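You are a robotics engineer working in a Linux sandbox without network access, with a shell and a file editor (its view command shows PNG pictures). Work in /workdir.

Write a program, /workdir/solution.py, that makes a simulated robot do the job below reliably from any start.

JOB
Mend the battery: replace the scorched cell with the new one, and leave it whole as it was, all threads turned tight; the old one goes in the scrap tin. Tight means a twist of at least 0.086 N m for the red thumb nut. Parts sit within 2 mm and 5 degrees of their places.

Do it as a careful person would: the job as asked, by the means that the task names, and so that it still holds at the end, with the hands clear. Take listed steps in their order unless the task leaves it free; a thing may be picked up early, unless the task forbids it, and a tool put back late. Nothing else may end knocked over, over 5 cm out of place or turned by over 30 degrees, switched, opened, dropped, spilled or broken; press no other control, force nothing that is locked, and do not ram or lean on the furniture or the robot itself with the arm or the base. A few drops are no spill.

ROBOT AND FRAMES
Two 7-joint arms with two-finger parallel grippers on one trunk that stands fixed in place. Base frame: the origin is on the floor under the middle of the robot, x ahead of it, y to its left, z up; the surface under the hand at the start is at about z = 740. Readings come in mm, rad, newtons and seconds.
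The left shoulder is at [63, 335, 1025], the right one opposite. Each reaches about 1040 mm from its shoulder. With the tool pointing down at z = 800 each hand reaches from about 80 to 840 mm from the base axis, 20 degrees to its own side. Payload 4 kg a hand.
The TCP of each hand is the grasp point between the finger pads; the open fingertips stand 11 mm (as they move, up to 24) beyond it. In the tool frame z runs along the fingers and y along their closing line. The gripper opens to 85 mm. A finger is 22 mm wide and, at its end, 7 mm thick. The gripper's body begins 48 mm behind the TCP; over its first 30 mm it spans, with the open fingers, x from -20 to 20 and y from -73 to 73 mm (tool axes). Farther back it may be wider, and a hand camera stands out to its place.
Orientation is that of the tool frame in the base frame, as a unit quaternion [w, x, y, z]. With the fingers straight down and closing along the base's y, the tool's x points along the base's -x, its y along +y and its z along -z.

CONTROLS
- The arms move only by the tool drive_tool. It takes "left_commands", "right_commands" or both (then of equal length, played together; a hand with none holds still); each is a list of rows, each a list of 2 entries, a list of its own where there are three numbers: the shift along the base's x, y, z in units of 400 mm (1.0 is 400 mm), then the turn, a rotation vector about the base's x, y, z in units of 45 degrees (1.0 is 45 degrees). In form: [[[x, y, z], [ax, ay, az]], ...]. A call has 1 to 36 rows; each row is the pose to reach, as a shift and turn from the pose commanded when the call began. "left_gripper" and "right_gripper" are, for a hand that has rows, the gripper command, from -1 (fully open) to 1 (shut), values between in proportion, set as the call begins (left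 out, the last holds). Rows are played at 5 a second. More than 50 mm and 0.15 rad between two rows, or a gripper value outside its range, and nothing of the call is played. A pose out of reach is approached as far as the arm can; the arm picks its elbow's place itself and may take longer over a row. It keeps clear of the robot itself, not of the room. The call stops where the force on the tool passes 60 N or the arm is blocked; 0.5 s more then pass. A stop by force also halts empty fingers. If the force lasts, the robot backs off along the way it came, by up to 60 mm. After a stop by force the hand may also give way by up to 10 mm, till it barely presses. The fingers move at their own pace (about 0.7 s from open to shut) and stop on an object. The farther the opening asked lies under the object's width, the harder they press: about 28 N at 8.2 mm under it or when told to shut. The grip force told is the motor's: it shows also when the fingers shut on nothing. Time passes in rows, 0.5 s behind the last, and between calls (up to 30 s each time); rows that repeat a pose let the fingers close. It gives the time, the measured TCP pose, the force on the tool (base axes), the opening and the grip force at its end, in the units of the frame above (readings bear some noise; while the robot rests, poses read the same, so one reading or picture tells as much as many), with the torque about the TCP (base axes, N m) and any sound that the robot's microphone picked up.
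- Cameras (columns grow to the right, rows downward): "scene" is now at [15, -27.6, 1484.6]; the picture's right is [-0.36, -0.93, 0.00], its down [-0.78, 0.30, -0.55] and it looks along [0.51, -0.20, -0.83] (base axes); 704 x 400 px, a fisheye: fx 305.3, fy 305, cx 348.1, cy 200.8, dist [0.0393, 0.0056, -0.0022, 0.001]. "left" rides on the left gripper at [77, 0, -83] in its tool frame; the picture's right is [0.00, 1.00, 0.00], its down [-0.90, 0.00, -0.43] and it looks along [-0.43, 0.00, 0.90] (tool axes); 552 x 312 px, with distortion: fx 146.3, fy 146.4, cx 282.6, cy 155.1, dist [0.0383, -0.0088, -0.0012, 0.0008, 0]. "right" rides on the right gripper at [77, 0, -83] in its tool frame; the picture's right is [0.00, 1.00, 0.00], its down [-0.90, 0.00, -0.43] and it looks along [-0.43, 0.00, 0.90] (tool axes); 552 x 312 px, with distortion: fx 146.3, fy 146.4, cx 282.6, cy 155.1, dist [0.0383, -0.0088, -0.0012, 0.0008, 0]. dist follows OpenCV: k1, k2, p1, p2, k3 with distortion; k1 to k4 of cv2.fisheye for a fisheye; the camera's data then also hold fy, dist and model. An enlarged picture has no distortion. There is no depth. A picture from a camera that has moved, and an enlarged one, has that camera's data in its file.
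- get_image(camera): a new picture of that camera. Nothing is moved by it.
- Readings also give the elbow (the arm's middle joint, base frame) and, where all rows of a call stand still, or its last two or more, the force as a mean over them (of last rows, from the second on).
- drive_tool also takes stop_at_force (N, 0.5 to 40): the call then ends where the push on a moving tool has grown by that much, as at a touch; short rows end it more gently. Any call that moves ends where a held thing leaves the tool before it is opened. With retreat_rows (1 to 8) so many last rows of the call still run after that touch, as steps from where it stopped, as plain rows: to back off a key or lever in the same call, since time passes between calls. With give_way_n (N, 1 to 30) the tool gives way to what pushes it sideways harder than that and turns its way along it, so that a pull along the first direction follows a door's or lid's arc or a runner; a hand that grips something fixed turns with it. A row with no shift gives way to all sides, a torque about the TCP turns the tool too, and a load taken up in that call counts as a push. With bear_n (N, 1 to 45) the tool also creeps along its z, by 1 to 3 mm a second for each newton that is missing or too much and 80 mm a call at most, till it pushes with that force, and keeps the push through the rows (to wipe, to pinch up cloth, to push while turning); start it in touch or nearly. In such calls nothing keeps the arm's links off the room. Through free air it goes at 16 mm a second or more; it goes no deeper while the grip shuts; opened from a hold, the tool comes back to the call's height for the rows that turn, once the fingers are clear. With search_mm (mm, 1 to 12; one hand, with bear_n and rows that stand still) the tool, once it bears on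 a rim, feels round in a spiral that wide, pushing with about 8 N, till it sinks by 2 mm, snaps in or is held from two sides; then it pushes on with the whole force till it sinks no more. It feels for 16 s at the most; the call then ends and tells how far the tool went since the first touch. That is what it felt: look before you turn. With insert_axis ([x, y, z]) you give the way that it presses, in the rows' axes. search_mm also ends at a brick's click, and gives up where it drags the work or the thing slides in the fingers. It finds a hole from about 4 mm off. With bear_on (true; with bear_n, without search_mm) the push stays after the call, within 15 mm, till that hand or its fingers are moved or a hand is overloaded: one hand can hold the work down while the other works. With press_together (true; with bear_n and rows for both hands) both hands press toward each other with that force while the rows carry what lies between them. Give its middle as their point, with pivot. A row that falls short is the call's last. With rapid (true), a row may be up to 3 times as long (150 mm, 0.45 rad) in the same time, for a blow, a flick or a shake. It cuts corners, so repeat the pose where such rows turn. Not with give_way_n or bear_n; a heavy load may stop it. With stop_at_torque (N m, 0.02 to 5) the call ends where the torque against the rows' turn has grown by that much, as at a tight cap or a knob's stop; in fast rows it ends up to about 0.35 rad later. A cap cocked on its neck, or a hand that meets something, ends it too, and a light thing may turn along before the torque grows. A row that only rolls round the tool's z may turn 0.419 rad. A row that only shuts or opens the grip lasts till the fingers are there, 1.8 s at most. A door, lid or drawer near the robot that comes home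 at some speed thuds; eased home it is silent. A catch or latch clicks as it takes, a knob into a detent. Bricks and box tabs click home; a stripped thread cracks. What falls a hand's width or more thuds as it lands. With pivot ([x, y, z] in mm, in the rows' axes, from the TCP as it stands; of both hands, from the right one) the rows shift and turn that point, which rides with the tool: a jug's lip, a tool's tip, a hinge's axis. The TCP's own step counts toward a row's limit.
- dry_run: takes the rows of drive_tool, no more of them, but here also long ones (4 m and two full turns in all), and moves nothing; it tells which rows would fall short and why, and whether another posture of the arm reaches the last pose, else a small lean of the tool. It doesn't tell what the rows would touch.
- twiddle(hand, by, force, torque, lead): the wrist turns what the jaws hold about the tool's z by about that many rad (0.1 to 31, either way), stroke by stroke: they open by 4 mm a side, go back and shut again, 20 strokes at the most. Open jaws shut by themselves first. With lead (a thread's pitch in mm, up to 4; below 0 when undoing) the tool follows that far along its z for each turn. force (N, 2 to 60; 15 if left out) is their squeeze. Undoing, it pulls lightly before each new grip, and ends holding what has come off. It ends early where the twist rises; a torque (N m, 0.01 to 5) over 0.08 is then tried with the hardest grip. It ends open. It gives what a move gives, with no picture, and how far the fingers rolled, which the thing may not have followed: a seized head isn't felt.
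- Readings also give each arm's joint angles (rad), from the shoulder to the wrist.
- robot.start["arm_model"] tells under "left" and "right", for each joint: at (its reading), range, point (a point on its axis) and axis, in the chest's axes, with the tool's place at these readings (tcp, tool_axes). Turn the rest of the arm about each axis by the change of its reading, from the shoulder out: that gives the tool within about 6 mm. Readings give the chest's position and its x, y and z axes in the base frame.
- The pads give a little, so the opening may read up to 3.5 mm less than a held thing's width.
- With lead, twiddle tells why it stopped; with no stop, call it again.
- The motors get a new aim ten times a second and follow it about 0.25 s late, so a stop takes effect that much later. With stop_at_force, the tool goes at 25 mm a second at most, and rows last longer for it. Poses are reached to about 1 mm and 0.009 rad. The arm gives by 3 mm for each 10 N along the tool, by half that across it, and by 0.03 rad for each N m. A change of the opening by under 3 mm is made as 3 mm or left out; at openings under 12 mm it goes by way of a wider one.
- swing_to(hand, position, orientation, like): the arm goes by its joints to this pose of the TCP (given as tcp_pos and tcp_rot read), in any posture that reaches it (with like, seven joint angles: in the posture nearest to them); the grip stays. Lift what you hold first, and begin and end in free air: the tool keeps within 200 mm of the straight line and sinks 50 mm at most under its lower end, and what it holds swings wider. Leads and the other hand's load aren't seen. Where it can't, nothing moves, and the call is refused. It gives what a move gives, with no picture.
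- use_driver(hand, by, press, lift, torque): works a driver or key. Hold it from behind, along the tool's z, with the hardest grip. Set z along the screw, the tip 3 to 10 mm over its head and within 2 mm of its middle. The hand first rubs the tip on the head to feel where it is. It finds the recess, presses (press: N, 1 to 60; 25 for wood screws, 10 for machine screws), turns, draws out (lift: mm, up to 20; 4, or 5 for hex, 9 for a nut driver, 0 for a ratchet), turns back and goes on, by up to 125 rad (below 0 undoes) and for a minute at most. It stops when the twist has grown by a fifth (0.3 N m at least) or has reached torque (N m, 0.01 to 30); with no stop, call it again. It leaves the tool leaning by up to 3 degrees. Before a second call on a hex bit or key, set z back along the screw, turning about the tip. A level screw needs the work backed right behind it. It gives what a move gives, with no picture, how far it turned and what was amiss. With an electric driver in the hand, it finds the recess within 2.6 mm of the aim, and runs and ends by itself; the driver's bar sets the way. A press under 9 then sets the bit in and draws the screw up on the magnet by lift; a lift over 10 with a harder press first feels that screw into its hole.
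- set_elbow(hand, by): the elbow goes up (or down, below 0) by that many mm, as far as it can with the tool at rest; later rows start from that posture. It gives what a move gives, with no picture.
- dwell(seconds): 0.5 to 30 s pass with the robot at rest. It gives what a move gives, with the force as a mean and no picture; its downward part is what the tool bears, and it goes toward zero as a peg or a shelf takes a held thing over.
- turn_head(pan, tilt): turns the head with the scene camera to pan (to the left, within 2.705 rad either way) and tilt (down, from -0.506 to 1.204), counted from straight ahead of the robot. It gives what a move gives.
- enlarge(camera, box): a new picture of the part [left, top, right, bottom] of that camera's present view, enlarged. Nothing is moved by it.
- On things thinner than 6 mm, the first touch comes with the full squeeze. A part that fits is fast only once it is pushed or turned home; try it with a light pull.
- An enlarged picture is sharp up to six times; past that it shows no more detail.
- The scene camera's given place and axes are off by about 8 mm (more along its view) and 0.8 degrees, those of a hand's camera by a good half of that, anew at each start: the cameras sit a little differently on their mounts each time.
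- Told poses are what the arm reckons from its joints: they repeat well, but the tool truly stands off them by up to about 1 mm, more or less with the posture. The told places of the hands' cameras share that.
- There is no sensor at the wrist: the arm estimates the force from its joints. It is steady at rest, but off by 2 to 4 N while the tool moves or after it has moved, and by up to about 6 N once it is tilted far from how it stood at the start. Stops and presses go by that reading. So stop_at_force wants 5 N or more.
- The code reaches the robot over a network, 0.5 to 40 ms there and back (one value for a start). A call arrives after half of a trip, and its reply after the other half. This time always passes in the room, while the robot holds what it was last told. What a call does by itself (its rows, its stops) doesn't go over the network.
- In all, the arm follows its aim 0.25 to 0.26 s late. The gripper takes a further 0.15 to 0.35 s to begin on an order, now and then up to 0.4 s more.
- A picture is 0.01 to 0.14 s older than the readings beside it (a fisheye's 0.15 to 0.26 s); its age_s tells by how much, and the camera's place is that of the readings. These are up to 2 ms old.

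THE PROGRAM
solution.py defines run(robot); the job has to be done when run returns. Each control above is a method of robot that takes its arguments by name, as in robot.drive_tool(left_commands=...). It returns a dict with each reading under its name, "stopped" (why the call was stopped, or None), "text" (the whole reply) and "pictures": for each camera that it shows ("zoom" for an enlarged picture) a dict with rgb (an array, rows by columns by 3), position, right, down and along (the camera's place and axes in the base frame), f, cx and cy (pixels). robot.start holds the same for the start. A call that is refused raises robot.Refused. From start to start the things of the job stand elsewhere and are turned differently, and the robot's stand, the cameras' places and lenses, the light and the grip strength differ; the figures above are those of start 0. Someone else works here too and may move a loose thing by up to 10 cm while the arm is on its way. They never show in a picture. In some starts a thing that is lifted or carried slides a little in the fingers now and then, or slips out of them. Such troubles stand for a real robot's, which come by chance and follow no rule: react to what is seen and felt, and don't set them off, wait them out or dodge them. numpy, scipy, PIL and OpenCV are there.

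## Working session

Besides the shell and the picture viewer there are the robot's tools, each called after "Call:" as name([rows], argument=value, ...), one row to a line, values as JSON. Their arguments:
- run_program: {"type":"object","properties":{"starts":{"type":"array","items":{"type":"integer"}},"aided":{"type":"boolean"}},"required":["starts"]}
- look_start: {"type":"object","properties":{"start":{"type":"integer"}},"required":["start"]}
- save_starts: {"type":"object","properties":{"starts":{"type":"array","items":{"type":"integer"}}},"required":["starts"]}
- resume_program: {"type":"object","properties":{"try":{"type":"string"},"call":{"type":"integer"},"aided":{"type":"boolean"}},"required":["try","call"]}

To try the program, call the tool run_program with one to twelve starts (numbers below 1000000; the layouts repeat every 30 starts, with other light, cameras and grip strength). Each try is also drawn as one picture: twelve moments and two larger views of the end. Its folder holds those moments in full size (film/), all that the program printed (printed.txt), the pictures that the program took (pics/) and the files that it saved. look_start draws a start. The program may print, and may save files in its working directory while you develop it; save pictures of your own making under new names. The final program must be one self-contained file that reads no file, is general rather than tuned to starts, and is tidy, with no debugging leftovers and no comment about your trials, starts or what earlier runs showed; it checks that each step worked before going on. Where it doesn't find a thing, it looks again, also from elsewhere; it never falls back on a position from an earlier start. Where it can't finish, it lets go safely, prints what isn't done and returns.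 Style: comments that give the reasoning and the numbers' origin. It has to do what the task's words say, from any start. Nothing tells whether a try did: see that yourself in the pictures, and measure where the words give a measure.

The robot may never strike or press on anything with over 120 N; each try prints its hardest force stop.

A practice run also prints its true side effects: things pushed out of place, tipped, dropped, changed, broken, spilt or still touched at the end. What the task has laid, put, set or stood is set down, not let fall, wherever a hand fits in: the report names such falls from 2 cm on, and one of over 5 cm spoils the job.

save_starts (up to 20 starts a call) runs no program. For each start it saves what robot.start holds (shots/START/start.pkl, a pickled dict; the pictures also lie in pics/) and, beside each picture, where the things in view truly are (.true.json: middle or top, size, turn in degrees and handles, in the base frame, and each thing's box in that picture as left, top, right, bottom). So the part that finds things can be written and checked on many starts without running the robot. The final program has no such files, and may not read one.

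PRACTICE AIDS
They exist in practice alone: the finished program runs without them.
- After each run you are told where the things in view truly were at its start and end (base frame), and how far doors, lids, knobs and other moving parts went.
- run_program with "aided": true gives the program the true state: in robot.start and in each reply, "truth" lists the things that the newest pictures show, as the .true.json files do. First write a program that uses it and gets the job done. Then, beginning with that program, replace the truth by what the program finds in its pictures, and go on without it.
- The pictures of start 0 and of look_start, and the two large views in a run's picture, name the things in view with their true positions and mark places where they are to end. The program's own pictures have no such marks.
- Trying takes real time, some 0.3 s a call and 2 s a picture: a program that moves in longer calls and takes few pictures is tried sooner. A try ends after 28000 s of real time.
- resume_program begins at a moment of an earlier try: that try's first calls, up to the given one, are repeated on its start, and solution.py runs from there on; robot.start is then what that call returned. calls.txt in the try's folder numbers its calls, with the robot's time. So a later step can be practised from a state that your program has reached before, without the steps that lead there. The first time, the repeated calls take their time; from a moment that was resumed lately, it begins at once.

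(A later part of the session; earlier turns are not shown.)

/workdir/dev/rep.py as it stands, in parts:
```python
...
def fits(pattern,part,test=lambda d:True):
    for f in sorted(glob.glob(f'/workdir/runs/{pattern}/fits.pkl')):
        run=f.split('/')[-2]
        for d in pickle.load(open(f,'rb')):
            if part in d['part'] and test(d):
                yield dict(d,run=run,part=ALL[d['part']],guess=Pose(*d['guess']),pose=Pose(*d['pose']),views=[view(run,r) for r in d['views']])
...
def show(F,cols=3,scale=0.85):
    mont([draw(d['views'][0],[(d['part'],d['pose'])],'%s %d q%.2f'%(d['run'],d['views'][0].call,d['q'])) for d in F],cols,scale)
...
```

Call:
run_program(starts=[133,139,140,141,142,143,144,145,146,147], aided=true)

```text
start 133: the program ran to its end; ended at 1146 s after 573 calls; force stops 0; side effects: none; picture: runs/036_start133/film.png
truly, at the start (base frame, mm): battery case middle [395.0, -475.0, 772.0], turned -53.0 degrees; battery case lid middle [395.0, -475.0, 797.0], turned -53.0 degrees; cell middle [481.0, -320.0, 759.0], turned -162.0 degrees; red thumb nut middle [358.0, -425.0, 793.0], turned -53.0 degrees; red thumb nut middle [432.0, -525.0, 793.0], turned -53.0 degrees; scrap tin top [549.0, -430.0, 754.0], turned 37.0 degrees; label middle [475.0, -140.0, 816.0], turned -90.0 degrees; label feeder middle [536.0, -140.0, 777.0], turned -90.0 degrees; mailer right lid wing middle [550.0, 0.0, 741.0], turned to 0.0 degrees (shut 90.0, open 0.0); mailer right back ear middle [462.0, -10.0, 741.0], turned to 0.0 degrees (shut 90.0, open 0.0); green kit board middle [443.0, -437.0, 748.0], turned -89.0 degrees; mailer lid middle [549.0, 100.0, 741.0], turned to -0.0 degrees (shut 90.0, open 0.0); mailer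 back wall middle [463.0, 100.0, 741.0], turned to -0.0 degrees (shut 90.0, open 0.0); mailer leaflet middle [786.0, 100.0, 873.0], turned -90.0 degrees; mailer tuck flap middle [632.0, 100.0, 741.0], turned to -0.0 degrees (shut 90.0, open 0.0); scrap tin middle [549.0, -430.0, 761.0], turned 37.0 degrees
truly, at the end (base frame, mm): battery case middle [398.0, -474.0, 772.0], turned -56.0 degrees; battery case lid middle [398.0, -474.0, 797.0], turned -56.0 degrees; cell middle [398.0, -474.0, 765.0], turned -55.0 degrees; red thumb nut middle [363.0, -423.0, 793.0], turned 105.0 degrees; red thumb nut middle [433.0, -525.0, 793.0], turned 120.0 degrees; scorched cell middle [545.0, -423.0, 763.0], turned -53.0 degrees; scrap tin top [550.0, -430.0, 754.0], turned 37.0 degrees; green kit board middle [443.0, -437.0, 748.0], turned -89.0 degrees; scrap tin middle [550.0, -430.0, 761.0], turned 37.0 degrees; mailer middle [375.0, 100.0, 741.0], turned -90.0 degrees; mailer back wall middle [463.0, 100.0, 741.0], turned to -0.0 degrees (shut 90.0, open 0.0); mailer front wall middle [287.0, 100.0, 741.0], turned to 0.0 degrees (shut 90.0, open 0.0); mailer right outer wall middle [375.0, -20.0, 741.0], turned to -0.0 degrees (shut 90.0, open 0.0); mailer left outer wall middle [375.0, 220.0, 741.0], turned to -0.0 degrees (shut 90.0, open 0.0); mailer right back ear middle [462.0, -10.0, 741.0], turned to 0.0 degrees (shut 90.0, open 0.0); mailer left back ear middle [462.0, 210.0, 741.0], turned to 0.0 degrees (shut 90.0, open 0.0)
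truly, parts that move: mailer right lid wing turns from 90 (shut) to 0 (open) degrees: 0 at the start, 0 to 0 on the way, 0 at the end; mailer right back ear turns from 90 (shut) to 0 (open) degrees: 0 at the start, 0 to 0 on the way, 0 at the end; mailer lid turns from 90 (shut) to 0 (open) degrees: -0 at the start, -0 to -0 on the way, -0 at the end; mailer back wall turns from 90 (shut) to 0 (open) degrees: -0 at the start, -0 to -0 on the way, -0 at the end; mailer tuck flap turns from 90 (shut) to 0 (open) degrees: -0 at the start, -0 to -0 on the way, -0 at the end; mailer front wall turns from 90 (shut) to 0 (open) degrees: 0 at the start, 0 to 0 on the way, 0 at the end; mailer right outer wall turns from 90 (shut) to 0 (open) degrees: -0 at the start, -0 to -0 on the way, -0 at the end; mailer left outer wall turns from 90 (shut) to 0 (open) degrees: -0 at the start, -0 to -0 on the way, -0 at the end
put on the lid: something is in the fingers' way
The battery is mended.

start 139: the program ran to its end; ended at 1186 s after 587 calls; force stops 0; side effects: none; picture: runs/036_start139/film.png
truly, at the start (base frame, mm): battery case middle [389.0, -516.0, 772.0], turned -63.0 degrees; battery case lid middle [389.0, -516.0, 797.0], turned -63.0 degrees; cell middle [498.0, -559.0, 759.0], turned -177.0 degrees; red thumb nut middle [360.0, -461.0, 793.0], turned -63.0 degrees; red thumb nut middle [417.0, -571.0, 793.0], turned -63.0 degrees; scrap tin top [587.0, -515.0, 754.0], turned -117.0 degrees; label middle [525.0, -190.0, 816.0], turned -90.0 degrees; mailer right back ear middle [512.0, -60.0, 741.0], turned to 0.0 degrees (shut 90.0, open 0.0); mailer right lid wing middle [600.0, -50.0, 741.0], turned to 0.0 degrees (shut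 90.0, open 0.0); mailer back wall middle [513.0, 50.0, 741.0], turned to -0.0 degrees (shut 90.0, open 0.0); label feeder middle [586.0, -190.0, 777.0], turned -90.0 degrees; mailer lid middle [599.0, 50.0, 741.0], turned to -0.0 degrees (shut 90.0, open 0.0); mailer right outer wall middle [425.0, -70.0, 741.0], turned to -0.0 degrees (shut 90.0, open 0.0); mailer middle [425.0, 50.0, 741.0], turned -90.0 degrees; mailer right wall top middle [425.0, -105.0, 741.0], turned to 0.0 degrees (shut 90.0, open 0.0); mailer tuck flap middle [682.0, 50.0, 741.0], turned to -0.0 degrees (shut 90.0, open 0.0)
truly, at the end (base frame, mm): battery case middle [398.0, -509.0, 772.0], turned -68.0 degrees; battery case lid middle [398.0, -509.0, 797.0], turned -69.0 degrees; cell middle [398.0, -509.0, 765.0], turned -68.0 degrees; red thumb nut middle [375.0, -451.0, 793.0], turned 126.0 degrees; red thumb nut middle [420.0, -566.0, 793.0], turned 84.0 degrees; scorched cell middle [590.0, -516.0, 763.0], turned 153.0 degrees; scrap tin top [587.0, -515.0, 754.0], turned -117.0 degrees; green kit board middle [449.0, -494.0, 748.0], turned -81.0 degrees; scrap tin middle [587.0, -515.0, 761.0], turned -117.0 degrees; mailer front wall middle [337.0, 50.0, 741.0], turned to 0.0 degrees (shut 90.0, open 0.0); mailer left front ear middle [338.0, 160.0, 741.0], turned to -0.0 degrees (shut 90.0, open 0.0); mailer middle [425.0, 50.0, 741.0], turned -90.0 degrees; mailer left outer wall middle [425.0, 170.0, 741.0], turned to -0.0 degrees (shut 90.0, open 0.0); mailer left wall top middle [425.0, 205.0, 741.0], turned to 0.0 degrees (shut 90.0, open 0.0); mailer back wall middle [513.0, 50.0, 741.0], turned to -0.0 degrees (shut 90.0, open 0.0); mailer left inner wall middle [425.0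, 239.0, 741.0], turned to 0.0 degrees (shut 90.0, open 0.0)
truly, parts that move: mailer right back ear turns from 90 (shut) to 0 (open) degrees: 0 at the start, 0 to 0 on the way, 0 at the end; mailer right lid wing turns from 90 (shut) to 0 (open) degrees: 0 at the start, 0 to 0 on the way, 0 at the end; mailer back wall turns from 90 (shut) to 0 (open) degrees: -0 at the start, -0 to -0 on the way, -0 at the end; mailer lid turns from 90 (shut) to 0 (open) degrees: -0 at the start, -0 to -0 on the way, -0 at the end; mailer right outer wall turns from 90 (shut) to 0 (open) degrees: -0 at the start, -0 to -0 on the way, -0 at the end; mailer right wall top turns from 90 (shut) to 0 (open) degrees: 0 at the start, 0 to 0 on the way, 0 at the end; mailer tuck flap turns from 90 (shut) to 0 (open) degrees: -0 at the start, -0 to -0 on the way, -0 at the end; mailer front wall turns from 90 (shut) to 0 (open) degrees: 0 at the start, 0 to 0 on the way, 0 at the end
screw on the left nut: the left nut is no longer where it was seen
The battery is mended.

start 140: the program ran to its end; ended at 860 s after 601 calls; force stops 0; side effects: none; picture: runs/036_start140/film.png
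truly, at the start (base frame, mm): battery case middle [430.0, -407.0, 772.0], turned -95.0 degrees; battery case lid middle [430.0, -407.0, 797.0], turned -95.0 degrees; cell middle [449.0, -602.0, 759.0], turned 34.0 degrees; red thumb nut middle [436.0, -345.0, 793.0], turned -95.0 degrees; red thumb nut middle [425.0, -469.0, 793.0], turned -95.0 degrees; scrap tin top [592.0, -448.0, 754.0], turned 119.0 degrees; mailer right front ear middle [338.0, -60.0, 741.0], turned to -0.0 degrees (shut 90.0, open 0.0); green kit board middle [471.0, -451.0, 748.0], turned -91.0 degrees; mailer right outer wall middle [425.0, -70.0, 741.0], turned to -0.0 degrees (shut 90.0, open 0.0); mailer front wall middle [337.0, 50.0, 741.0], turned to 0.0 degrees (shut 90.0, open 0.0); mailer middle [425.0, 50.0, 741.0], turned -90.0 degrees; mailer right wall top middle [425.0, -105.0, 741.0], turned to 0.0 degrees (shut 90.0, open 0.0); label middle [525.0, -190.0, 816.0], turned -90.0 degrees; mailer right inner wall middle [425.0, -139.0, 741.0], turned to 0.0 degrees (shut 90.0, open 0.0); mailer right back ear middle [512.0, -60.0, 741.0], turned to 0.0 degrees (shut 90.0, open 0.0); mailer back wall middle [513.0, 50.0, 741.0], turned to -0.0 degrees (shut 90.0, open 0.0)
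truly, at the end (base frame, mm): battery case middle [431.0, -401.0, 772.0], turned -94.0 degrees; white clamp bar middle [356.0, -501.0, 754.0], turned -79.0 degrees; battery case lid middle [533.0, -543.0, 764.0], turned -49.0 degrees; cell middle [433.0, -366.0, 765.0], turned -94.0 degrees; cell middle [450.0, -601.0, 759.0], turned 34.0 degrees; cell middle [428.0, -437.0, 765.0], turned -94.0 degrees; red thumb nut middle [516.0, -406.0, 756.0], turned -5.0 degrees; red thumb nut middle [418.0, -512.0, 756.0], turned -26.0 degrees; scorched cell middle [537.0, -357.0, 763.0], turned -142.0 degrees; scrap tin top [592.0, -448.0, 754.0], turned 119.0 degrees; green kit board middle [471.0, -451.0, 748.0], turned -91.0 degrees; scrap tin middle [592.0, -448.0, 761.0], turned 119.0 degrees; mailer front wall middle [337.0, 50.0, 741.0], turned to 0.0 degrees (shut 90.0, open 0.0); mailer left front ear middle [338.0, 160.0, 741.0], turned to -0.0 degrees (shut 90.0, open 0.0); mailer middle [425.0, 50.0, 741.0], turned -90.0 degrees; mailer left outer wall middle [425.0, 170.0, 741.0], turned to -0.0 degrees (shut 90.0, open 0.0)
truly, parts that move: mailer right front ear turns from 90 (shut) to 0 (open) degrees: -0 at the start, -0 to -0 on the way, -0 at the end; mailer right outer wall turns from 90 (shut) to 0 (open) degrees: -0 at the start, -0 to -0 on the way, -0 at the end; mailer front wall turns from 90 (shut) to 0 (open) degrees: 0 at the start, 0 to 0 on the way, 0 at the end; mailer right wall top turns from 90 (shut) to 0 (open) degrees: 0 at the start, 0 to 0 on the way, 0 at the end; mailer right inner wall turns from 90 (shut) to 0 (open) degrees: 0 at the start, 0 to 0 on the way, 0 at the end; mailer right back ear turns from 90 (shut) to 0 (open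) degrees: 0 at the start, 0 to 0 on the way, 0 at the end; mailer back wall turns from 90 (shut) to 0 (open) degrees: -0 at the start, -0 to -0 on the way, -0 at the end; mailer left front ear turns from 90 (shut) to 0 (open) degrees: -0 at the start, -0 to -0 on the way, -0 at the end
put the scorched cell in the tin: the scorched cell is not in the tin
put the scorched cell in the tin: the scrap tin was not found
put the scorched cell in the tin: the scrap tin was not found
put the scorched cell in the tin: the scrap tin was not found
put the scorched cell in the tin: the scrap tin was not found
Not done: put the scorched cell in the tin; fit the new cell; put on the clamp bar; put on the lid; screw on the left nut; screw on the right nut; leave the battery in its place; take the hands clear

start 141: the program ran to its end; ended at 1171 s after 568 calls; force stops 0; side effects: none; picture: runs/036_start141/film.png
truly, at the start (base frame, mm): battery case middle [431.0, -534.0, 772.0], turned -82.0 degrees; battery case lid middle [431.0, -534.0, 797.0], turned -82.0 degrees; cell middle [419.0, -401.0, 759.0], turned 72.0 degrees; red thumb nut middle [422.0, -473.0, 793.0], turned -82.0 degrees; red thumb nut middle [440.0, -595.0, 793.0], turned -82.0 degrees; scrap tin top [592.0, -481.0, 754.0], turned -147.0 degrees; label middle [525.0, -190.0, 816.0], turned -90.0 degrees; mailer right outer wall middle [425.0, -70.0, 741.0], turned to -0.0 degrees (shut 90.0, open 0.0); mailer right wall top middle [425.0, -105.0, 741.0], turned to 0.0 degrees (shut 90.0, open 0.0); mailer right back ear middle [512.0, -60.0, 741.0], turned to 0.0 degrees (shut 90.0, open 0.0); mailer right inner wall middle [425.0, -139.0, 741.0], turned to 0.0 degrees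 (shut 90.0, open 0.0); label feeder middle [586.0, -190.0, 777.0], turned -90.0 degrees; mailer right front ear middle [338.0, -60.0, 741.0], turned to -0.0 degrees (shut 90.0, open 0.0); mailer middle [425.0, 50.0, 741.0], turned -90.0 degrees; microcontroller middle [425.0, -212.0, 748.0], turned -4.0 degrees; mailer back wall middle [513.0, 50.0, 741.0], turned to -0.0 degrees (shut 90.0, open 0.0)
truly, at the end (base frame, mm): battery case middle [431.0, -533.0, 772.0], turned -82.0 degrees; battery case lid middle [430.0, -534.0, 797.0], turned -82.0 degrees; cell middle [431.0, -533.0, 765.0], turned -81.0 degrees; red thumb nut middle [422.0, -472.0, 793.0], turned 99.0 degrees; red thumb nut middle [440.0, -595.0, 793.0], turned 150.0 degrees; scorched cell middle [594.0, -481.0, 763.0], turned -57.0 degrees; scrap tin top [593.0, -481.0, 754.0], turned -147.0 degrees; green kit board middle [462.0, -467.0, 748.0], turned -97.0 degrees; scrap tin middle [593.0, -481.0, 761.0], turned -147.0 degrees; mailer front wall middle [337.0, 50.0, 741.0], turned to 0.0 degrees (shut 90.0, open 0.0); mailer left front ear middle [338.0, 160.0, 741.0], turned to -0.0 degrees (shut 90.0, open 0.0); mailer middle [425.0, 50.0, 741.0], turned -90.0 degrees; mailer left outer wall middle [425.0, 170.0, 741.0], turned to -0.0 degrees (shut 90.0, open 0.0); mailer left wall top middle [425.0, 205.0, 741.0], turned to 0.0 degrees (shut 90.0, open 0.0); label middle [525.0, -190.0, 816.0], turned -90.0 degrees; mailer back wall middle [513.0, 50.0, 741.0], turned to -0.0 degrees (shut 90.0, open 0.0)
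truly, parts that move: mailer right outer wall turns from 90 (shut) to 0 (open) degrees: -0 at the start, -0 to -0 on the way, -0 at the end; mailer right wall top turns from 90 (shut) to 0 (open) degrees: 0 at the start, 0 to 0 on the way, 0 at the end; mailer right back ear turns from 90 (shut) to 0 (open) degrees: 0 at the start, 0 to 0 on the way, 0 at the end; mailer right inner wall turns from 90 (shut) to 0 (open) degrees: 0 at the start, 0 to 0 on the way, 0 at the end; mailer right front ear turns from 90 (shut) to 0 (open) degrees: -0 at the start, -0 to -0 on the way, -0 at the end; mailer back wall turns from 90 (shut) to 0 (open) degrees: -0 at the start, -0 to -0 on the way, -0 at the end; mailer front wall turns from 90 (shut) to 0 (open) degrees: 0 at the start, 0 to 0 on the way, 0 at the end; mailer left front ear turns from 90 (shut) to 0 (open) degrees: -0 at the start, -0 to -0 on the way, -0 at the end
The battery is mended.

start 142: the program ran to its end; ended at 1158 s after 571 calls; force stops 0; side effects: none; picture: runs/036_start142/film.png
truly, at the start (base frame, mm): battery case middle [450.0, -403.0, 772.0], turned -56.0 degrees; battery case lid middle [450.0, -403.0, 797.0], turned -56.0 degrees; cell middle [693.0, -315.0, 749.0], turned 27.0 degrees; red thumb nut middle [415.0, -352.0, 793.0], turned -56.0 degrees; red thumb nut middle [484.0, -455.0, 793.0], turned -56.0 degrees; scrap tin top [594.0, -453.0, 754.0], turned -95.0 degrees; green kit board middle [477.0, -458.0, 748.0], turned -93.0 degrees; mailer right front ear middle [338.0, -60.0, 741.0], turned to -0.0 degrees (shut 90.0, open 0.0); mailer front wall middle [337.0, 50.0, 741.0], turned to 0.0 degrees (shut 90.0, open 0.0); mailer right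 outer wall middle [425.0, -70.0, 741.0], turned to -0.0 degrees (shut 90.0, open 0.0); mailer middle [425.0, 50.0, 741.0], turned -90.0 degrees; scrap tin middle [594.0, -453.0, 761.0], turned -95.0 degrees; mailer right wall top middle [425.0, -105.0, 741.0], turned to 0.0 degrees (shut 90.0, open 0.0); mailer right inner wall middle [425.0, -139.0, 741.0], turned to 0.0 degrees (shut 90.0, open 0.0); label middle [525.0, -190.0, 816.0], turned -90.0 degrees; mailer right back ear middle [512.0, -60.0, 741.0], turned to 0.0 degrees (shut 90.0, open 0.0)
truly, at the end (base frame, mm): battery case middle [456.0, -399.0, 772.0], turned -53.0 degrees; battery case lid middle [457.0, -399.0, 797.0], turned -53.0 degrees; red thumb nut middle [419.0, -350.0, 793.0], turned 85.0 degrees; red thumb nut middle [494.0, -449.0, 793.0], turned 96.0 degrees; scorched cell middle [598.0, -452.0, 763.0], turned 174.0 degrees; scrap tin top [596.0, -453.0, 754.0], turned -95.0 degrees; green kit board middle [477.0, -458.0, 748.0], turned -93.0 degrees; scrap tin middle [596.0, -453.0, 761.0], turned -95.0 degrees; mailer front wall middle [337.0, 50.0, 741.0], turned to 0.0 degrees (shut 90.0, open 0.0); mailer left front ear middle [338.0, 160.0, 741.0], turned to -0.0 degrees (shut 90.0, open 0.0); mailer middle [425.0, 50.0, 741.0], turned -90.0 degrees; mailer left outer wall middle [425.0, 170.0, 741.0], turned to -0.0 degrees (shut 90.0, open 0.0); mailer left wall top middle [425.0, 205.0, 741.0], turned to 0.0 degrees (shut 90.0, open 0.0); label middle [525.0, -190.0, 816.0], turned -90.0 degrees; mailer back wall middle [513.0, 50.0, 741.0], turned to -0.0 degrees (shut 90.0, open 0.0); mailer left inner wall middle [425.0, 239.0, 741.0], turned to 0.0 degrees (shut 90.0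, open 0.0)
truly, parts that move: mailer right front ear turns from 90 (shut) to 0 (open) degrees: -0 at the start, -0 to -0 on the way, -0 at the end; mailer front wall turns from 90 (shut) to 0 (open) degrees: 0 at the start, 0 to 0 on the way, 0 at the end; mailer right outer wall turns from 90 (shut) to 0 (open) degrees: -0 at the start, -0 to -0 on the way, -0 at the end; mailer right wall top turns from 90 (shut) to 0 (open) degrees: 0 at the start, 0 to 0 on the way, 0 at the end; mailer right inner wall turns from 90 (shut) to 0 (open) degrees: 0 at the start, 0 to 0 on the way, 0 at the end; mailer right back ear turns from 90 (shut) to 0 (open) degrees: 0 at the start, 0 to 0 on the way, 0 at the end; mailer left front ear turns from 90 (shut) to 0 (open) degrees: -0 at the start, -0 to -0 on the way, -0 at the end; mailer left outer wall turns from 90 (shut) to 0 (open) degrees: -0 at the start, -0 to -0 on the way, -0 at the end
put on the clamp bar: something is in the fingers' way
The battery is mended.

start 143: the program ran to its end; ended at 1125 s after 551 calls; force stops 0; side effects: none; picture: runs/036_start143/film.png
truly, at the start (base frame, mm): battery case middle [410.0, -428.0, 772.0], turned -141.0 degrees; battery case lid middle [410.0, -428.0, 797.0], turned -141.0 degrees; cell middle [360.0, -565.0, 759.0], turned -43.0 degrees; red thumb nut middle [459.0, -389.0, 793.0], turned -141.0 degrees; red thumb nut middle [362.0, -467.0, 793.0], turned -141.0 degrees; scrap tin top [439.0, -626.0, 754.0], turned -111.0 degrees; mailer front wall middle [337.0, 0.0, 741.0], turned to 0.0 degrees (shut 90.0, open 0.0); green kit board middle [442.0, -509.0, 748.0], turned -96.0 degrees; mailer middle [425.0, 0.0, 741.0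], turned -90.0 degrees; mailer right front ear middle [338.0, -110.0, 741.0], turned to -0.0 degrees (shut 90.0, open 0.0); mailer right outer wall middle [425.0, -120.0, 741.0], turned to -0.0 degrees (shut 90.0, open 0.0); scrap tin middle [439.0, -626.0, 761.0], turned -111.0 degrees; mailer right wall top middle [425.0, -155.0, 741.0], turned to 0.0 degrees (shut 90.0, open 0.0); label middle [525.0, -240.0, 816.0], turned -90.0 degrees; mailer back wall middle [513.0, 0.0, 741.0], turned to -0.0 degrees (shut 90.0, open 0.0); mailer left front ear middle [338.0, 110.0, 741.0], turned to -0.0 degrees (shut 90.0, open 0.0)
truly, at the end (base frame, mm): battery case middle [412.0, -424.0, 772.0], turned -144.0 degrees; battery case lid middle [413.0, -424.0, 797.0], turned -144.0 degrees; cell middle [412.0, -424.0, 765.0], turned -144.0 degrees; red thumb nut middle [462.0, -387.0, 793.0], turned 11.0 degrees; red thumb nut middle [362.0, -460.0, 793.0], turned 1.0 degrees; scorched cell middle [439.0, -626.0, 763.0], turned 160.0 degrees; scrap tin top [439.0, -626.0, 754.0], turned -111.0 degrees; green kit board middle [443.0, -510.0, 748.0], turned -96.0 degrees; scrap tin middle [439.0, -626.0, 761.0], turned -111.0 degrees; mailer left front ear middle [338.0, 110.0, 741.0], turned to -0.0 degrees (shut 90.0, open 0.0); mailer left outer wall middle [425.0, 120.0, 741.0], turned to -0.0 degrees (shut 90.0, open 0.0); mailer left wall top middle [425.0, 155.0, 741.0], turned to 0.0 degrees (shut 90.0, open 0.0); mailer left inner wall middle [425.0, 189.0, 741.0], turned to 0.0 degrees (shut 90.0, open 0.0); mailer front wall middle [337.0, 0.0, 741.0], turned to 0.0 degrees (shut 90.0, open 0.0); mailer middle [425.0, 0.0, 741.0], turned -90.0 degrees; mailer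 left back ear middle [512.0, 110.0, 741.0], turned to 0.0 degrees (shut 90.0, open 0.0)
truly, parts that move: mailer front wall turns from 90 (shut) to 0 (open) degrees: 0 at the start, 0 to 0 on the way, 0 at the end; mailer right front ear turns from 90 (shut) to 0 (open) degrees: -0 at the start, -0 to -0 on the way, -0 at the end; mailer right outer wall turns from 90 (shut) to 0 (open) degrees: -0 at the start, -0 to -0 on the way, -0 at the end; mailer right wall top turns from 90 (shut) to 0 (open) degrees: 0 at the start, 0 to 0 on the way, 0 at the end; mailer back wall turns from 90 (shut) to 0 (open) degrees: -0 at the start, -0 to -0 on the way, -0 at the end; mailer left front ear turns from 90 (shut) to 0 (open) degrees: -0 at the start, -0 to -0 on the way, -0 at the end; mailer left outer wall turns from 90 (shut) to 0 (open) degrees: -0 at the start, -0 to -0 on the way, -0 at the end; mailer left wall top turns from 90 (shut) to 0 (open) degrees: 0 at the start, 0 to 0 on the way, 0 at the end
The battery is mended.

start 144: the program ran to its end; ended at 1143 s after 573 calls; force stops 0; side effects: none; picture: runs/036_start144/film.png
truly, at the start (base frame, mm): battery case middle [429.0, -412.0, 772.0], turned -65.0 degrees; battery case lid middle [429.0, -412.0, 797.0], turned -65.0 degrees; cell middle [587.0, -438.0, 759.0], turned 163.0 degrees; red thumb nut middle [403.0, -356.0, 793.0], turned -65.0 degrees; red thumb nut middle [455.0, -469.0, 793.0], turned -65.0 degrees; scrap tin top [492.0, -559.0, 754.0], turned 152.0 degrees; label middle [525.0, -190.0, 816.0], turned -90.0 degrees; scrap tin middle [492.0, -559.0, 761.0], turned 152.0 degrees; green kit board middle [461.0, -469.0, 748.0], turned -81.0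 degrees; mailer right back ear middle [512.0, -60.0, 741.0], turned to 0.0 degrees (shut 90.0, open 0.0); label feeder middle [586.0, -190.0, 777.0], turned -90.0 degrees; mailer right lid wing middle [600.0, -50.0, 741.0], turned to 0.0 degrees (shut 90.0, open 0.0); mailer back wall middle [513.0, 50.0, 741.0], turned to -0.0 degrees (shut 90.0, open 0.0); mailer lid middle [599.0, 50.0, 741.0], turned to -0.0 degrees (shut 90.0, open 0.0); mailer right outer wall middle [425.0, -70.0, 741.0], turned to -0.0 degrees (shut 90.0, open 0.0); mailer right wall top middle [425.0, -105.0, 741.0], turned to 0.0 degrees (shut 90.0, open 0.0)
truly, at the end (base frame, mm): battery case middle [439.0, -413.0, 772.0], turned -70.0 degrees; battery case lid middle [438.0, -412.0, 797.0], turned -70.0 degrees; cell middle [439.0, -413.0, 765.0], turned -69.0 degrees; red thumb nut middle [417.0, -355.0, 793.0], turned 106.0 degrees; red thumb nut middle [460.0, -471.0, 793.0], turned 95.0 degrees; scorched cell middle [493.0, -560.0, 763.0], turned -117.0 degrees; scrap tin top [492.0, -559.0, 754.0], turned 152.0 degrees; green kit board middle [461.0, -469.0, 748.0], turned -81.0 degrees; scrap tin middle [492.0, -559.0, 761.0], turned 152.0 degrees; mailer front wall middle [337.0, 50.0, 741.0], turned to 0.0 degrees (shut 90.0, open 0.0); mailer middle [425.0, 50.0, 741.0], turned -90.0 degrees; mailer left front ear middle [338.0, 160.0, 741.0], turned to -0.0 degrees (shut 90.0, open 0.0); mailer left outer wall middle [425.0, 170.0, 741.0], turned to -0.0 degrees (shut 90.0, open 0.0); mailer left wall top middle [425.0, 205.0, 741.0], turned to 0.0 degrees (shut 90.0, open 0.0); mailer back wall middle [513.0, 50.0, 741.0], turned to -0.0 degrees (shut 90.0, open 0.0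); mailer left inner wall middle [425.0, 239.0, 741.0], turned to 0.0 degrees (shut 90.0, open 0.0)
truly, parts that move: mailer right back ear turns from 90 (shut) to 0 (open) degrees: 0 at the start, 0 to 0 on the way, 0 at the end; mailer right lid wing turns from 90 (shut) to 0 (open) degrees: 0 at the start, 0 to 0 on the way, 0 at the end; mailer back wall turns from 90 (shut) to 0 (open) degrees: -0 at the start, -0 to -0 on the way, -0 at the end; mailer lid turns from 90 (shut) to 0 (open) degrees: -0 at the start, -0 to -0 on the way, -0 at the end; mailer right outer wall turns from 90 (shut) to 0 (open) degrees: -0 at the start, -0 to -0 on the way, -0 at the end; mailer right wall top turns from 90 (shut) to 0 (open) degrees: 0 at the start, 0 to 0 on the way, 0 at the end; mailer front wall turns from 90 (shut) to 0 (open) degrees: 0 at the start, 0 to 0 on the way, 0 at the end; mailer left front ear turns from 90 (shut) to 0 (open) degrees: -0 at the start, -0 to -0 on the way, -0 at the end
screw on the right nut: the right nut is no longer where it was seen
screw on the right nut: the lid does not show beside the nut
The battery is mended.

start 145: the program ran to its end; ended at 1196 s after 596 calls; force stops 0; side effects: none; picture: runs/036_start145/film.png
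truly, at the start (base frame, mm): battery case middle [400.0, -446.0, 772.0], turned -64.0 degrees; battery case lid middle [400.0, -446.0, 797.0], turned -64.0 degrees; cell middle [567.0, -313.0, 759.0], turned 6.0 degrees; red thumb nut middle [373.0, -390.0, 793.0], turned -64.0 degrees; red thumb nut middle [427.0, -502.0, 793.0], turned -64.0 degrees; scrap tin top [527.0, -503.0, 754.0], turned -89.0 degrees; label middle [475.0, -140.0, 816.0], turned -90.0 degrees; label feeder middle [536.0, -140.0, 777.0], turned -90.0 degrees; mailer right back ear middle [462.0, -10.0, 741.0], turned to 0.0 degrees (shut 90.0, open 0.0); mailer right wall top middle [375.0, -55.0, 741.0], turned to 0.0 degrees (shut 90.0, open 0.0); mailer right inner wall middle [375.0, -89.0, 741.0], turned to 0.0 degrees (shut 90.0, open 0.0); mailer right outer wall middle [375.0, -20.0, 741.0], turned to -0.0 degrees (shut 90.0, open 0.0); microcontroller middle [375.0, -162.0, 748.0], turned -4.0 degrees; green kit board middle [425.0, -405.0, 748.0], turned -89.0 degrees; scrap tin middle [527.0, -503.0, 761.0], turned -89.0 degrees; mailer right lid wing middle [550.0, 0.0, 741.0], turned to 0.0 degrees (shut 90.0, open 0.0)
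truly, at the end (base frame, mm): battery case middle [395.0, -448.0, 772.0], turned -64.0 degrees; battery case lid middle [395.0, -448.0, 797.0], turned -64.0 degrees; cell middle [395.0, -448.0, 765.0], turned -64.0 degrees; red thumb nut middle [368.0, -393.0, 793.0], turned 75.0 degrees; red thumb nut middle [422.0, -504.0, 793.0], turned 90.0 degrees; scorched cell middle [527.0, -505.0, 763.0], turned -180.0 degrees; scrap tin top [527.0, -503.0, 754.0], turned -89.0 degrees; green kit board middle [425.0, -405.0, 748.0], turned -89.0 degrees; scrap tin middle [527.0, -503.0, 761.0], turned -89.0 degrees; mailer middle [375.0, 100.0, 741.0], turned -90.0 degrees; mailer back wall middle [463.0, 100.0, 741.0], turned to -0.0 degrees (shut 90.0, open 0.0); mailer front wall middle [287.0, 100.0, 741.0], turned to 0.0 degrees (shut 90.0, open 0.0); battery leaflet middle [702.0, -437.0, 873.0], turned -92.0 degrees; label middle [475.0, -140.0, 816.0], turned -90.0 degrees; mailer right outer wall middle [375.0, -20.0, 741.0], turned to -0.0 degrees (shut 90.0, open 0.0); mailer left outer wall middle [375.0, 220.0, 741.0], turned to -0.0 degrees (shut 90.0, open 0.0)
truly, parts that move: mailer right back ear turns from 90 (shut) to 0 (open) degrees: 0 at the start, 0 to 0 on the way, 0 at the end; mailer right wall top turns from 90 (shut) to 0 (open) degrees: 0 at the start, 0 to 0 on the way, 0 at the end; mailer right inner wall turns from 90 (shut) to 0 (open) degrees: 0 at the start, 0 to 0 on the way, 0 at the end; mailer right outer wall turns from 90 (shut) to 0 (open) degrees: -0 at the start, -0 to -0 on the way, -0 at the end; mailer right lid wing turns from 90 (shut) to 0 (open) degrees: 0 at the start, 0 to 0 on the way, 0 at the end; mailer front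 wall turns from 90 (shut) to 0 (open) degrees: 0 at the start, 0 to 0 on the way, 0 at the end; mailer back wall turns from 90 (shut) to 0 (open) degrees: -0 at the start, -0 to -0 on the way, -0 at the end; mailer left outer wall turns from 90 (shut) to 0 (open) degrees: -0 at the start, -0 to -0 on the way, -0 at the end
fit the new cell: it slipped out of the fingers
The battery is mended.

start 146: the program ran to its end; ended at 1120 s after 555 calls; force stops 0; side effects: none; picture: runs/036_start146/film.png
truly, at the start (base frame, mm): battery case middle [397.0, -331.0, 772.0], turned -86.0 degrees; battery case lid middle [397.0, -331.0, 797.0], turned -86.0 degrees; cell middle [495.0, -364.0, 759.0], turned 79.0 degrees; red thumb nut middle [392.0, -270.0, 793.0], turned -86.0 degrees; red thumb nut middle [402.0, -393.0, 793.0], turned -86.0 degrees; scrap tin top [465.0, -514.0, 754.0], turned -115.0 degrees; scrap tin middle [465.0, -514.0, 761.0], turned -115.0 degrees; label middle [475.0, -140.0, 816.0], turned -90.0 degrees; mailer right outer wall middle [375.0, -20.0, 741.0], turned to -0.0 degrees (shut 90.0, open 0.0); mailer right wall top middle [375.0, -55.0, 741.0], turned to 0.0 degrees (shut 90.0, open 0.0); mailer right inner wall middle [375.0, -89.0, 741.0], turned to 0.0 degrees (shut 90.0, open 0.0); mailer right back ear middle [462.0, -10.0, 741.0], turned to 0.0 degrees (shut 90.0, open 0.0); mailer right front ear middle [288.0, -10.0, 741.0], turned to -0.0 degrees (shut 90.0, open 0.0); green kit board middle [432.0, -410.0, 748.0], turned -93.0 degrees; mailer middle [375.0, 100.0, 741.0], turned -90.0 degrees; mailer back wall middle [463.0, 100.0, 741.0], turned to -0.0 degrees (shut 90.0, open 0.0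)
truly, at the end (base frame, mm): battery case middle [389.0, -336.0, 772.0], turned -85.0 degrees; battery case lid middle [390.0, -336.0, 797.0], turned -85.0 degrees; cell middle [389.0, -336.0, 765.0], turned -85.0 degrees; red thumb nut middle [384.0, -275.0, 793.0], turned 69.0 degrees; red thumb nut middle [395.0, -398.0, 793.0], turned 75.0 degrees; scorched cell middle [461.0, -515.0, 763.0], turned 154.0 degrees; scrap tin top [465.0, -514.0, 754.0], turned -115.0 degrees; green kit board middle [433.0, -410.0, 748.0], turned -93.0 degrees; scrap tin middle [465.0, -514.0, 761.0], turned -115.0 degrees; mailer middle [375.0, 100.0, 741.0], turned -90.0 degrees; mailer front wall middle [287.0, 100.0, 741.0], turned to 0.0 degrees (shut 90.0, open 0.0); mailer back wall middle [463.0, 100.0, 741.0], turned to -0.0 degrees (shut 90.0, open 0.0); mailer right outer wall middle [375.0, -20.0, 741.0], turned to -0.0 degrees (shut 90.0, open 0.0); mailer left outer wall middle [375.0, 220.0, 741.0], turned to -0.0 degrees (shut 90.0, open 0.0); label middle [475.0, -140.0, 816.0], turned -90.0 degrees; mailer right back ear middle [462.0, -10.0, 741.0], turned to 0.0 degrees (shut 90.0, open 0.0)
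truly, parts that move: mailer right outer wall turns from 90 (shut) to 0 (open) degrees: -0 at the start, -0 to -0 on the way, -0 at the end; mailer right wall top turns from 90 (shut) to 0 (open) degrees: 0 at the start, 0 to 0 on the way, 0 at the end; mailer right inner wall turns from 90 (shut) to 0 (open) degrees: 0 at the start, 0 to 0 on the way, 0 at the end; mailer right back ear turns from 90 (shut) to 0 (open) degrees: 0 at the start, 0 to 0 on the way, 0 at the end; mailer right front ear turns from 90 (shut) to 0 (open) degrees: -0 at the start, -0 to -0 on the way, -0 at the end; mailer back wall turns from 90 (shut) to 0 (open) degrees: -0 at the start, -0 to -0 on the way, -0 at the end; mailer front wall turns from 90 (shut) to 0 (open) degrees: 0 at the start, 0 to 0 on the way, 0 at the end; mailer left outer wall turns from 90 (shut) to 0 (open) degrees: -0 at the start, -0 to -0 on the way, -0 at the end
The battery is mended.

start 147: the program ran to its end; ended at 1163 s after 573 calls; force stops 0; side effects: none; picture: runs/036_start147/film.png
truly, at the start (base frame, mm): battery case middle [435.0, -463.0, 772.0], turned -105.0 degrees; battery case lid middle [435.0, -463.0, 797.0], turned -105.0 degrees; cell middle [678.0, -443.0, 749.0], turned -172.0 degrees; red thumb nut middle [451.0, -403.0, 793.0], turned -105.0 degrees; red thumb nut middle [419.0, -522.0, 793.0], turned -105.0 degrees; scrap tin top [464.0, -643.0, 754.0], turned 151.0 degrees; mailer back wall middle [563.0, 0.0, 741.0], turned to -0.0 degrees (shut 90.0, open 0.0); mailer middle [475.0, 0.0, 741.0], turned -90.0 degrees; mailer right back ear middle [562.0, -110.0, 741.0], turned to 0.0 degrees (shut 90.0, open 0.0); label middle [575.0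, -240.0, 816.0], turned -90.0 degrees; mailer lid middle [649.0, 0.0, 741.0], turned to -0.0 degrees (shut 90.0, open 0.0); mailer left back ear middle [562.0, 110.0, 741.0], turned to 0.0 degrees (shut 90.0, open 0.0); mailer right outer wall middle [475.0, -120.0, 741.0], turned to -0.0 degrees (shut 90.0, open 0.0); mailer right lid wing middle [650.0, -100.0, 741.0], turned to 0.0 degrees (shut 90.0, open 0.0); mailer left outer wall middle [475.0, 120.0, 741.0], turned to -0.0 degrees (shut 90.0, open 0.0); green kit board middle [498.0, -537.0, 748.0], turned -94.0 degrees
truly, at the end (base frame, mm): battery case middle [435.0, -454.0, 772.0], turned -107.0 degrees; battery case lid middle [435.0, -454.0, 797.0], turned -108.0 degrees; cell middle [435.0, -454.0, 765.0], turned -107.0 degrees; red thumb nut middle [453.0, -395.0, 793.0], turned 48.0 degrees; red thumb nut middle [416.0, -513.0, 793.0], turned 29.0 degrees; scorched cell middle [455.0, -655.0, 763.0], turned 61.0 degrees; scrap tin top [464.0, -643.0, 754.0], turned 151.0 degrees; green kit board middle [498.0, -537.0, 748.0], turned -94.0 degrees; scrap tin middle [464.0, -643.0, 761.0], turned 151.0 degrees; mailer left front ear middle [388.0, 110.0, 741.0], turned to -0.0 degrees (shut 90.0, open 0.0); mailer front wall middle [387.0, 0.0, 741.0], turned to 0.0 degrees (shut 90.0, open 0.0); mailer left outer wall middle [475.0, 120.0, 741.0], turned to -0.0 degrees (shut 90.0, open 0.0); mailer left wall top middle [475.0, 155.0, 741.0], turned to 0.0 degrees (shut 90.0, open 0.0); mailer left inner wall middle [475.0, 189.0, 741.0], turned to 0.0 degrees (shut 90.0, open 0.0); mailer middle [475.0, 0.0, 741.0], turned -90.0 degrees; label middle [575.0, -240.0, 816.0], turned -90.0 degrees
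truly, parts that move: mailer back wall turns from 90 (shut) to 0 (open) degrees: -0 at the start, -0 to -0 on the way, -0 at the end; mailer right back ear turns from 90 (shut) to 0 (open) degrees: 0 at the start, 0 to 0 on the way, 0 at the end; mailer lid turns from 90 (shut) to 0 (open) degrees: -0 at the start, -0 to -0 on the way, -0 at the end; mailer left back ear turns from 90 (shut) to 0 (open) degrees: 0 at the start, 0 to 0 on the way, 0 at the end; mailer right outer wall turns from 90 (shut) to 0 (open) degrees: -0 at the start, -0 to -0 on the way, -0 at the end; mailer right lid wing turns from 90 (shut) to 0 (open) degrees: 0 at the start, 0 to 0 on the way, 0 at the end; mailer left outer wall turns from 90 (shut) to 0 (open) degrees: -0 at the start, -0 to -0 on the way, -0 at the end; mailer left front ear turns from 90 (shut) to 0 (open) degrees: -0 at the start, -0 to -0 on the way, -0 at the end
The battery is mended.
```

```bash
cd /workdir && grep -n -E 'fit scrap tin|====|!!!!|find scrap|fit board' runs/036_start140/log.txt | cut -c1-130 | head -60; grep -E 'fit scrap tin' runs/036_start147/log.txt; cat > /tmp/s.py <<'E'
exec(open('/workdir/dev/rep.py').read())
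F=list(fits('036_start140','tin'))
print(len(F))
show(F[:12]+list(fits('036_start147','tin'))[-3:],3,0.85)
E
python3 /tmp/s.py
```

```text
2:==== 0 find the battery attempt 0 call 1 t 0
14:     fit board [5, 7] 479.3 -444.5 750.0 y-1.1 t0.0 d [2.7 2.  0. ] q0.46
36:==== 1 find the tin and the new cell attempt 0 call 19 t 24.1
44:     fit board [21, 23] 472.2 -452.0 750.0 y-1.2 t0.0 d [ 1.1 -1.1  0. ] q0.62
45:  > find scrap tin
49:     fit scrap tin [25] 591.3 -447.8 750.0 y-60.5 t0.0 d [-0.4 -0.5  0. ] q0.24
53:     fit scrap tin [27] 433.1 -321.8 750.0 y-4.7 t0.0 d [-9.8  4.6  0. ] q0.07
57:     fit scrap tin [29] 451.1 -627.5 750.0 y-89.4 t0.0 d [9.5 3.1 0. ] q0.01
65:     fit board [31, 33] 472.1 -451.7 750.0 y-1.2 t0.0 d [ 1.3 -1.2  0. ] q0.70
69:     fit scrap tin [35] 591.5 -448.0 750.0 y-60.5 t0.0 d [2.5 0.5 0. ] q0.27
73:     fit scrap tin [37] 592.3 -447.8 750.0 y-61.1 t0.0 d [0.2 0.8 0. ] q0.28
85:==== 2 take off the left nut attempt 0 call 41 t 52.6
93:     fit board [43, 45] 472.2 -451.6 750.0 y-1.1 t0.0 d [ 0.9 -1.   0. ] q0.71
301:==== 3 take off the right nut attempt 0 call 141 t 230.6
309:     fit board [143, 145] 472.0 -452.0 750.0 y-1.2 t0.0 d [ 1.  -1.3  0. ] q0.63
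517:==== 4 take off the lid attempt 0 call 241 t 408.1
525:     fit board [243, 245] 471.8 -451.7 750.0 y-1.1 t0.0 d [ 1.6 -1.   0. ] q0.63
567:==== 5 take off the clamp bar attempt 0 call 261 t 438.3
575:     fit board [263, 265] 472.0 -451.7 750.0 y-1.2 t0.0 d [ 1.4 -1.   0. ] q0.61
617:==== 6 put the scorched cell in the tin attempt 0 call 281 t 468.2
618:  > find scrap tin
622:     fit scrap tin [283] 591.9 -447.5 750.0 y-61.4 t0.0 d [-0.4 -0.2  0. ] q0.24
630:     fit board [285, 287] 472.4 -451.8 750.0 y-1.3 t0.0 d [ 1.  -1.5  0. ] q0.61
634:     fit scrap tin [289] 591.4 -447.5 750.0 y-60.7 t0.0 d [-0.7 -0.4  0. ] q0.26
638:     fit scrap tin [291] 592.1 -447.4 750.0 y-61.2 t0.0 d [0.3 0.6 0. ] q0.27
642:     fit scrap tin [293] 592.3 -447.6 750.0 y-61.4 t0.0 d [0.2 0.1 0. ] q0.21
646:     fit scrap tin [295] 435.5 -326.8 750.0 y-4.5 t0.0 d [-2.1 -5.   0. ] q0.04
650:     fit scrap tin [297] 398.3 -484.1 750.0 y-94.0 t0.0 d [  3. -12.   0.] q0.13
654:     fit scrap tin [299] 395.0 -542.5 750.0 y-23.7 t0.0 d [-0.2 -2.7  0. ] q0.05
662:     fit board [301, 303] 471.8 -451.4 750.0 y-1.1 t0.0 d [ 1.6 -1.2  0. ] q0.64
666:     fit scrap tin [305] 592.0 -447.5 750.0 y-61.4 t0.0 d [2.2 1.2 0. ] q0.29
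709:  > find scrap tin
713:     fit scrap tin [325] 592.1 -447.4 750.0 y-61.0 t0.0 d [-0.   0.1  0. ] q0.36
733:  > find scrap tin
739:     fit scrap tin [335] 592.2 -447.5 750.0 y-61.5 t0.0 d [0.1 0.1 0. ] q0.24
747:     fit board [337, 339] 472.3 -451.8 750.0 y-1.2 t0.0 d [ 1.1 -1.1  0. ] q0.60
751:     fit scrap tin [341] 600.5 -420.3 750.0 y28.7 t0.0 d [ 4.8 -0.3  0. ] q0.34
754:!!!! TROUBLE 341 put the scorched cell in the tin the scorched cell is not in the tin
755:==== 6 put the scorched cell in the tin attempt 1 call 341 t 567.1
757:  > find scrap tin
761:     fit scrap tin [343] 600.3 -420.3 750.0 y28.8 t0.0 d [-0.2  0.1  0. ] q0.30
789:  > find scrap tin
793:     fit scrap tin [356] 600.0 -420.2 750.0 y29.0 t0.0 d [-0.2  0.2  0. ] q0.10
804:     fit board [358, 360, 362] 471.8 -449.6 750.0 y-1.1 t0.0 d [1.4 1.2 0. ] q0.55
808:     fit scrap tin [364] 593.6 -445.9 750.0 y121.0 t0.0 d [ 2.1 -0.5  0. ] q0.12
812:     fit scrap tin [366] 444.0 -620.0 750.0 y90.0 t0.0 d [0. 0. 0.] q0.00
816:     fit scrap tin [368] 410.0 -493.8 750.0 y85.3 t0.0 d [-13.9  -0.7   0. ] q0.11
820:     fit scrap tin [370] 439.6 -322.4 750.0 y3.8 t0.0 d [ 3.6 -0.4  0. ] q0.04
831:     fit board [372, 374, 376] 472.0 -449.2 750.0 y-1.2 t0.0 d [1.3 1.2 0. ] q0.54
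835:     fit scrap tin [378] 593.1 -446.4 750.0 y120.2 t0.0 d [ 1.  -1.7  0. ] q0.12
839:     fit scrap tin [380] 429.0 -339.4 750.0 y-3.8 t0.0 d [0.4 6.7 0. ] q0.17
843:     fit scrap tin [382] 514.1 -510.4 750.0 y40.3 t0.0 d [  9.7 -10.2   0. ] q0.21
847:     fit scrap tin [384] 426.6 -470.0 750.0 y-21.8 t0.0 d [  6.3 -19.5   0. ] q0.05
858:     fit board [386, 388, 390] 472.1 -449.1 750.0 y-1.1 t0.0 d [1.4 1.2 0. ] q0.54
862:     fit scrap tin [392] 446.4 -340.1 750.0 y-4.4 t0.0 d [13.8  7.1  0. ] q0.19
866:     fit scrap tin [394] 593.9 -445.5 750.0 y121.3 t0.0 d [ 2.3 -1.   0. ] q0.12
870:     fit scrap tin [396] 424.0 -450.0 750.0 y-5.0 t0.0 d [-0.  0.  0.] q0.00
874:     fit scrap tin [398] 495.2 -526.3 750.0 y40.5 t0.0 d [-13.5  -9.5   0. ] q0.26
878:     fit scrap tin [400] 494.9 -527.9 750.0 y40.3 t0.0 d [-1.3 -1.   0. ] q0.20
879:!!!! TROUBLE 400 find the scrap tin was not found
     fit scrap tin [26] 461.2 -641.3 750.0 y-29.1 t0.0 d [-5.5 -0.   0. ] q0.63
     fit scrap tin [274] 464.2 -643.2 750.0 y-29.0 t0.0 d [ 3.6 -0.2  0. ] q0.64
     fit scrap tin [294] 461.7 -641.9 750.0 y-28.6 t0.0 d [-2.8 -0.1  0. ] q0.54
     fit scrap tin [304] 463.9 -643.3 750.0 y-29.2 t0.0 d [ 2.7 -0.1  0. ] q0.69
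75
```

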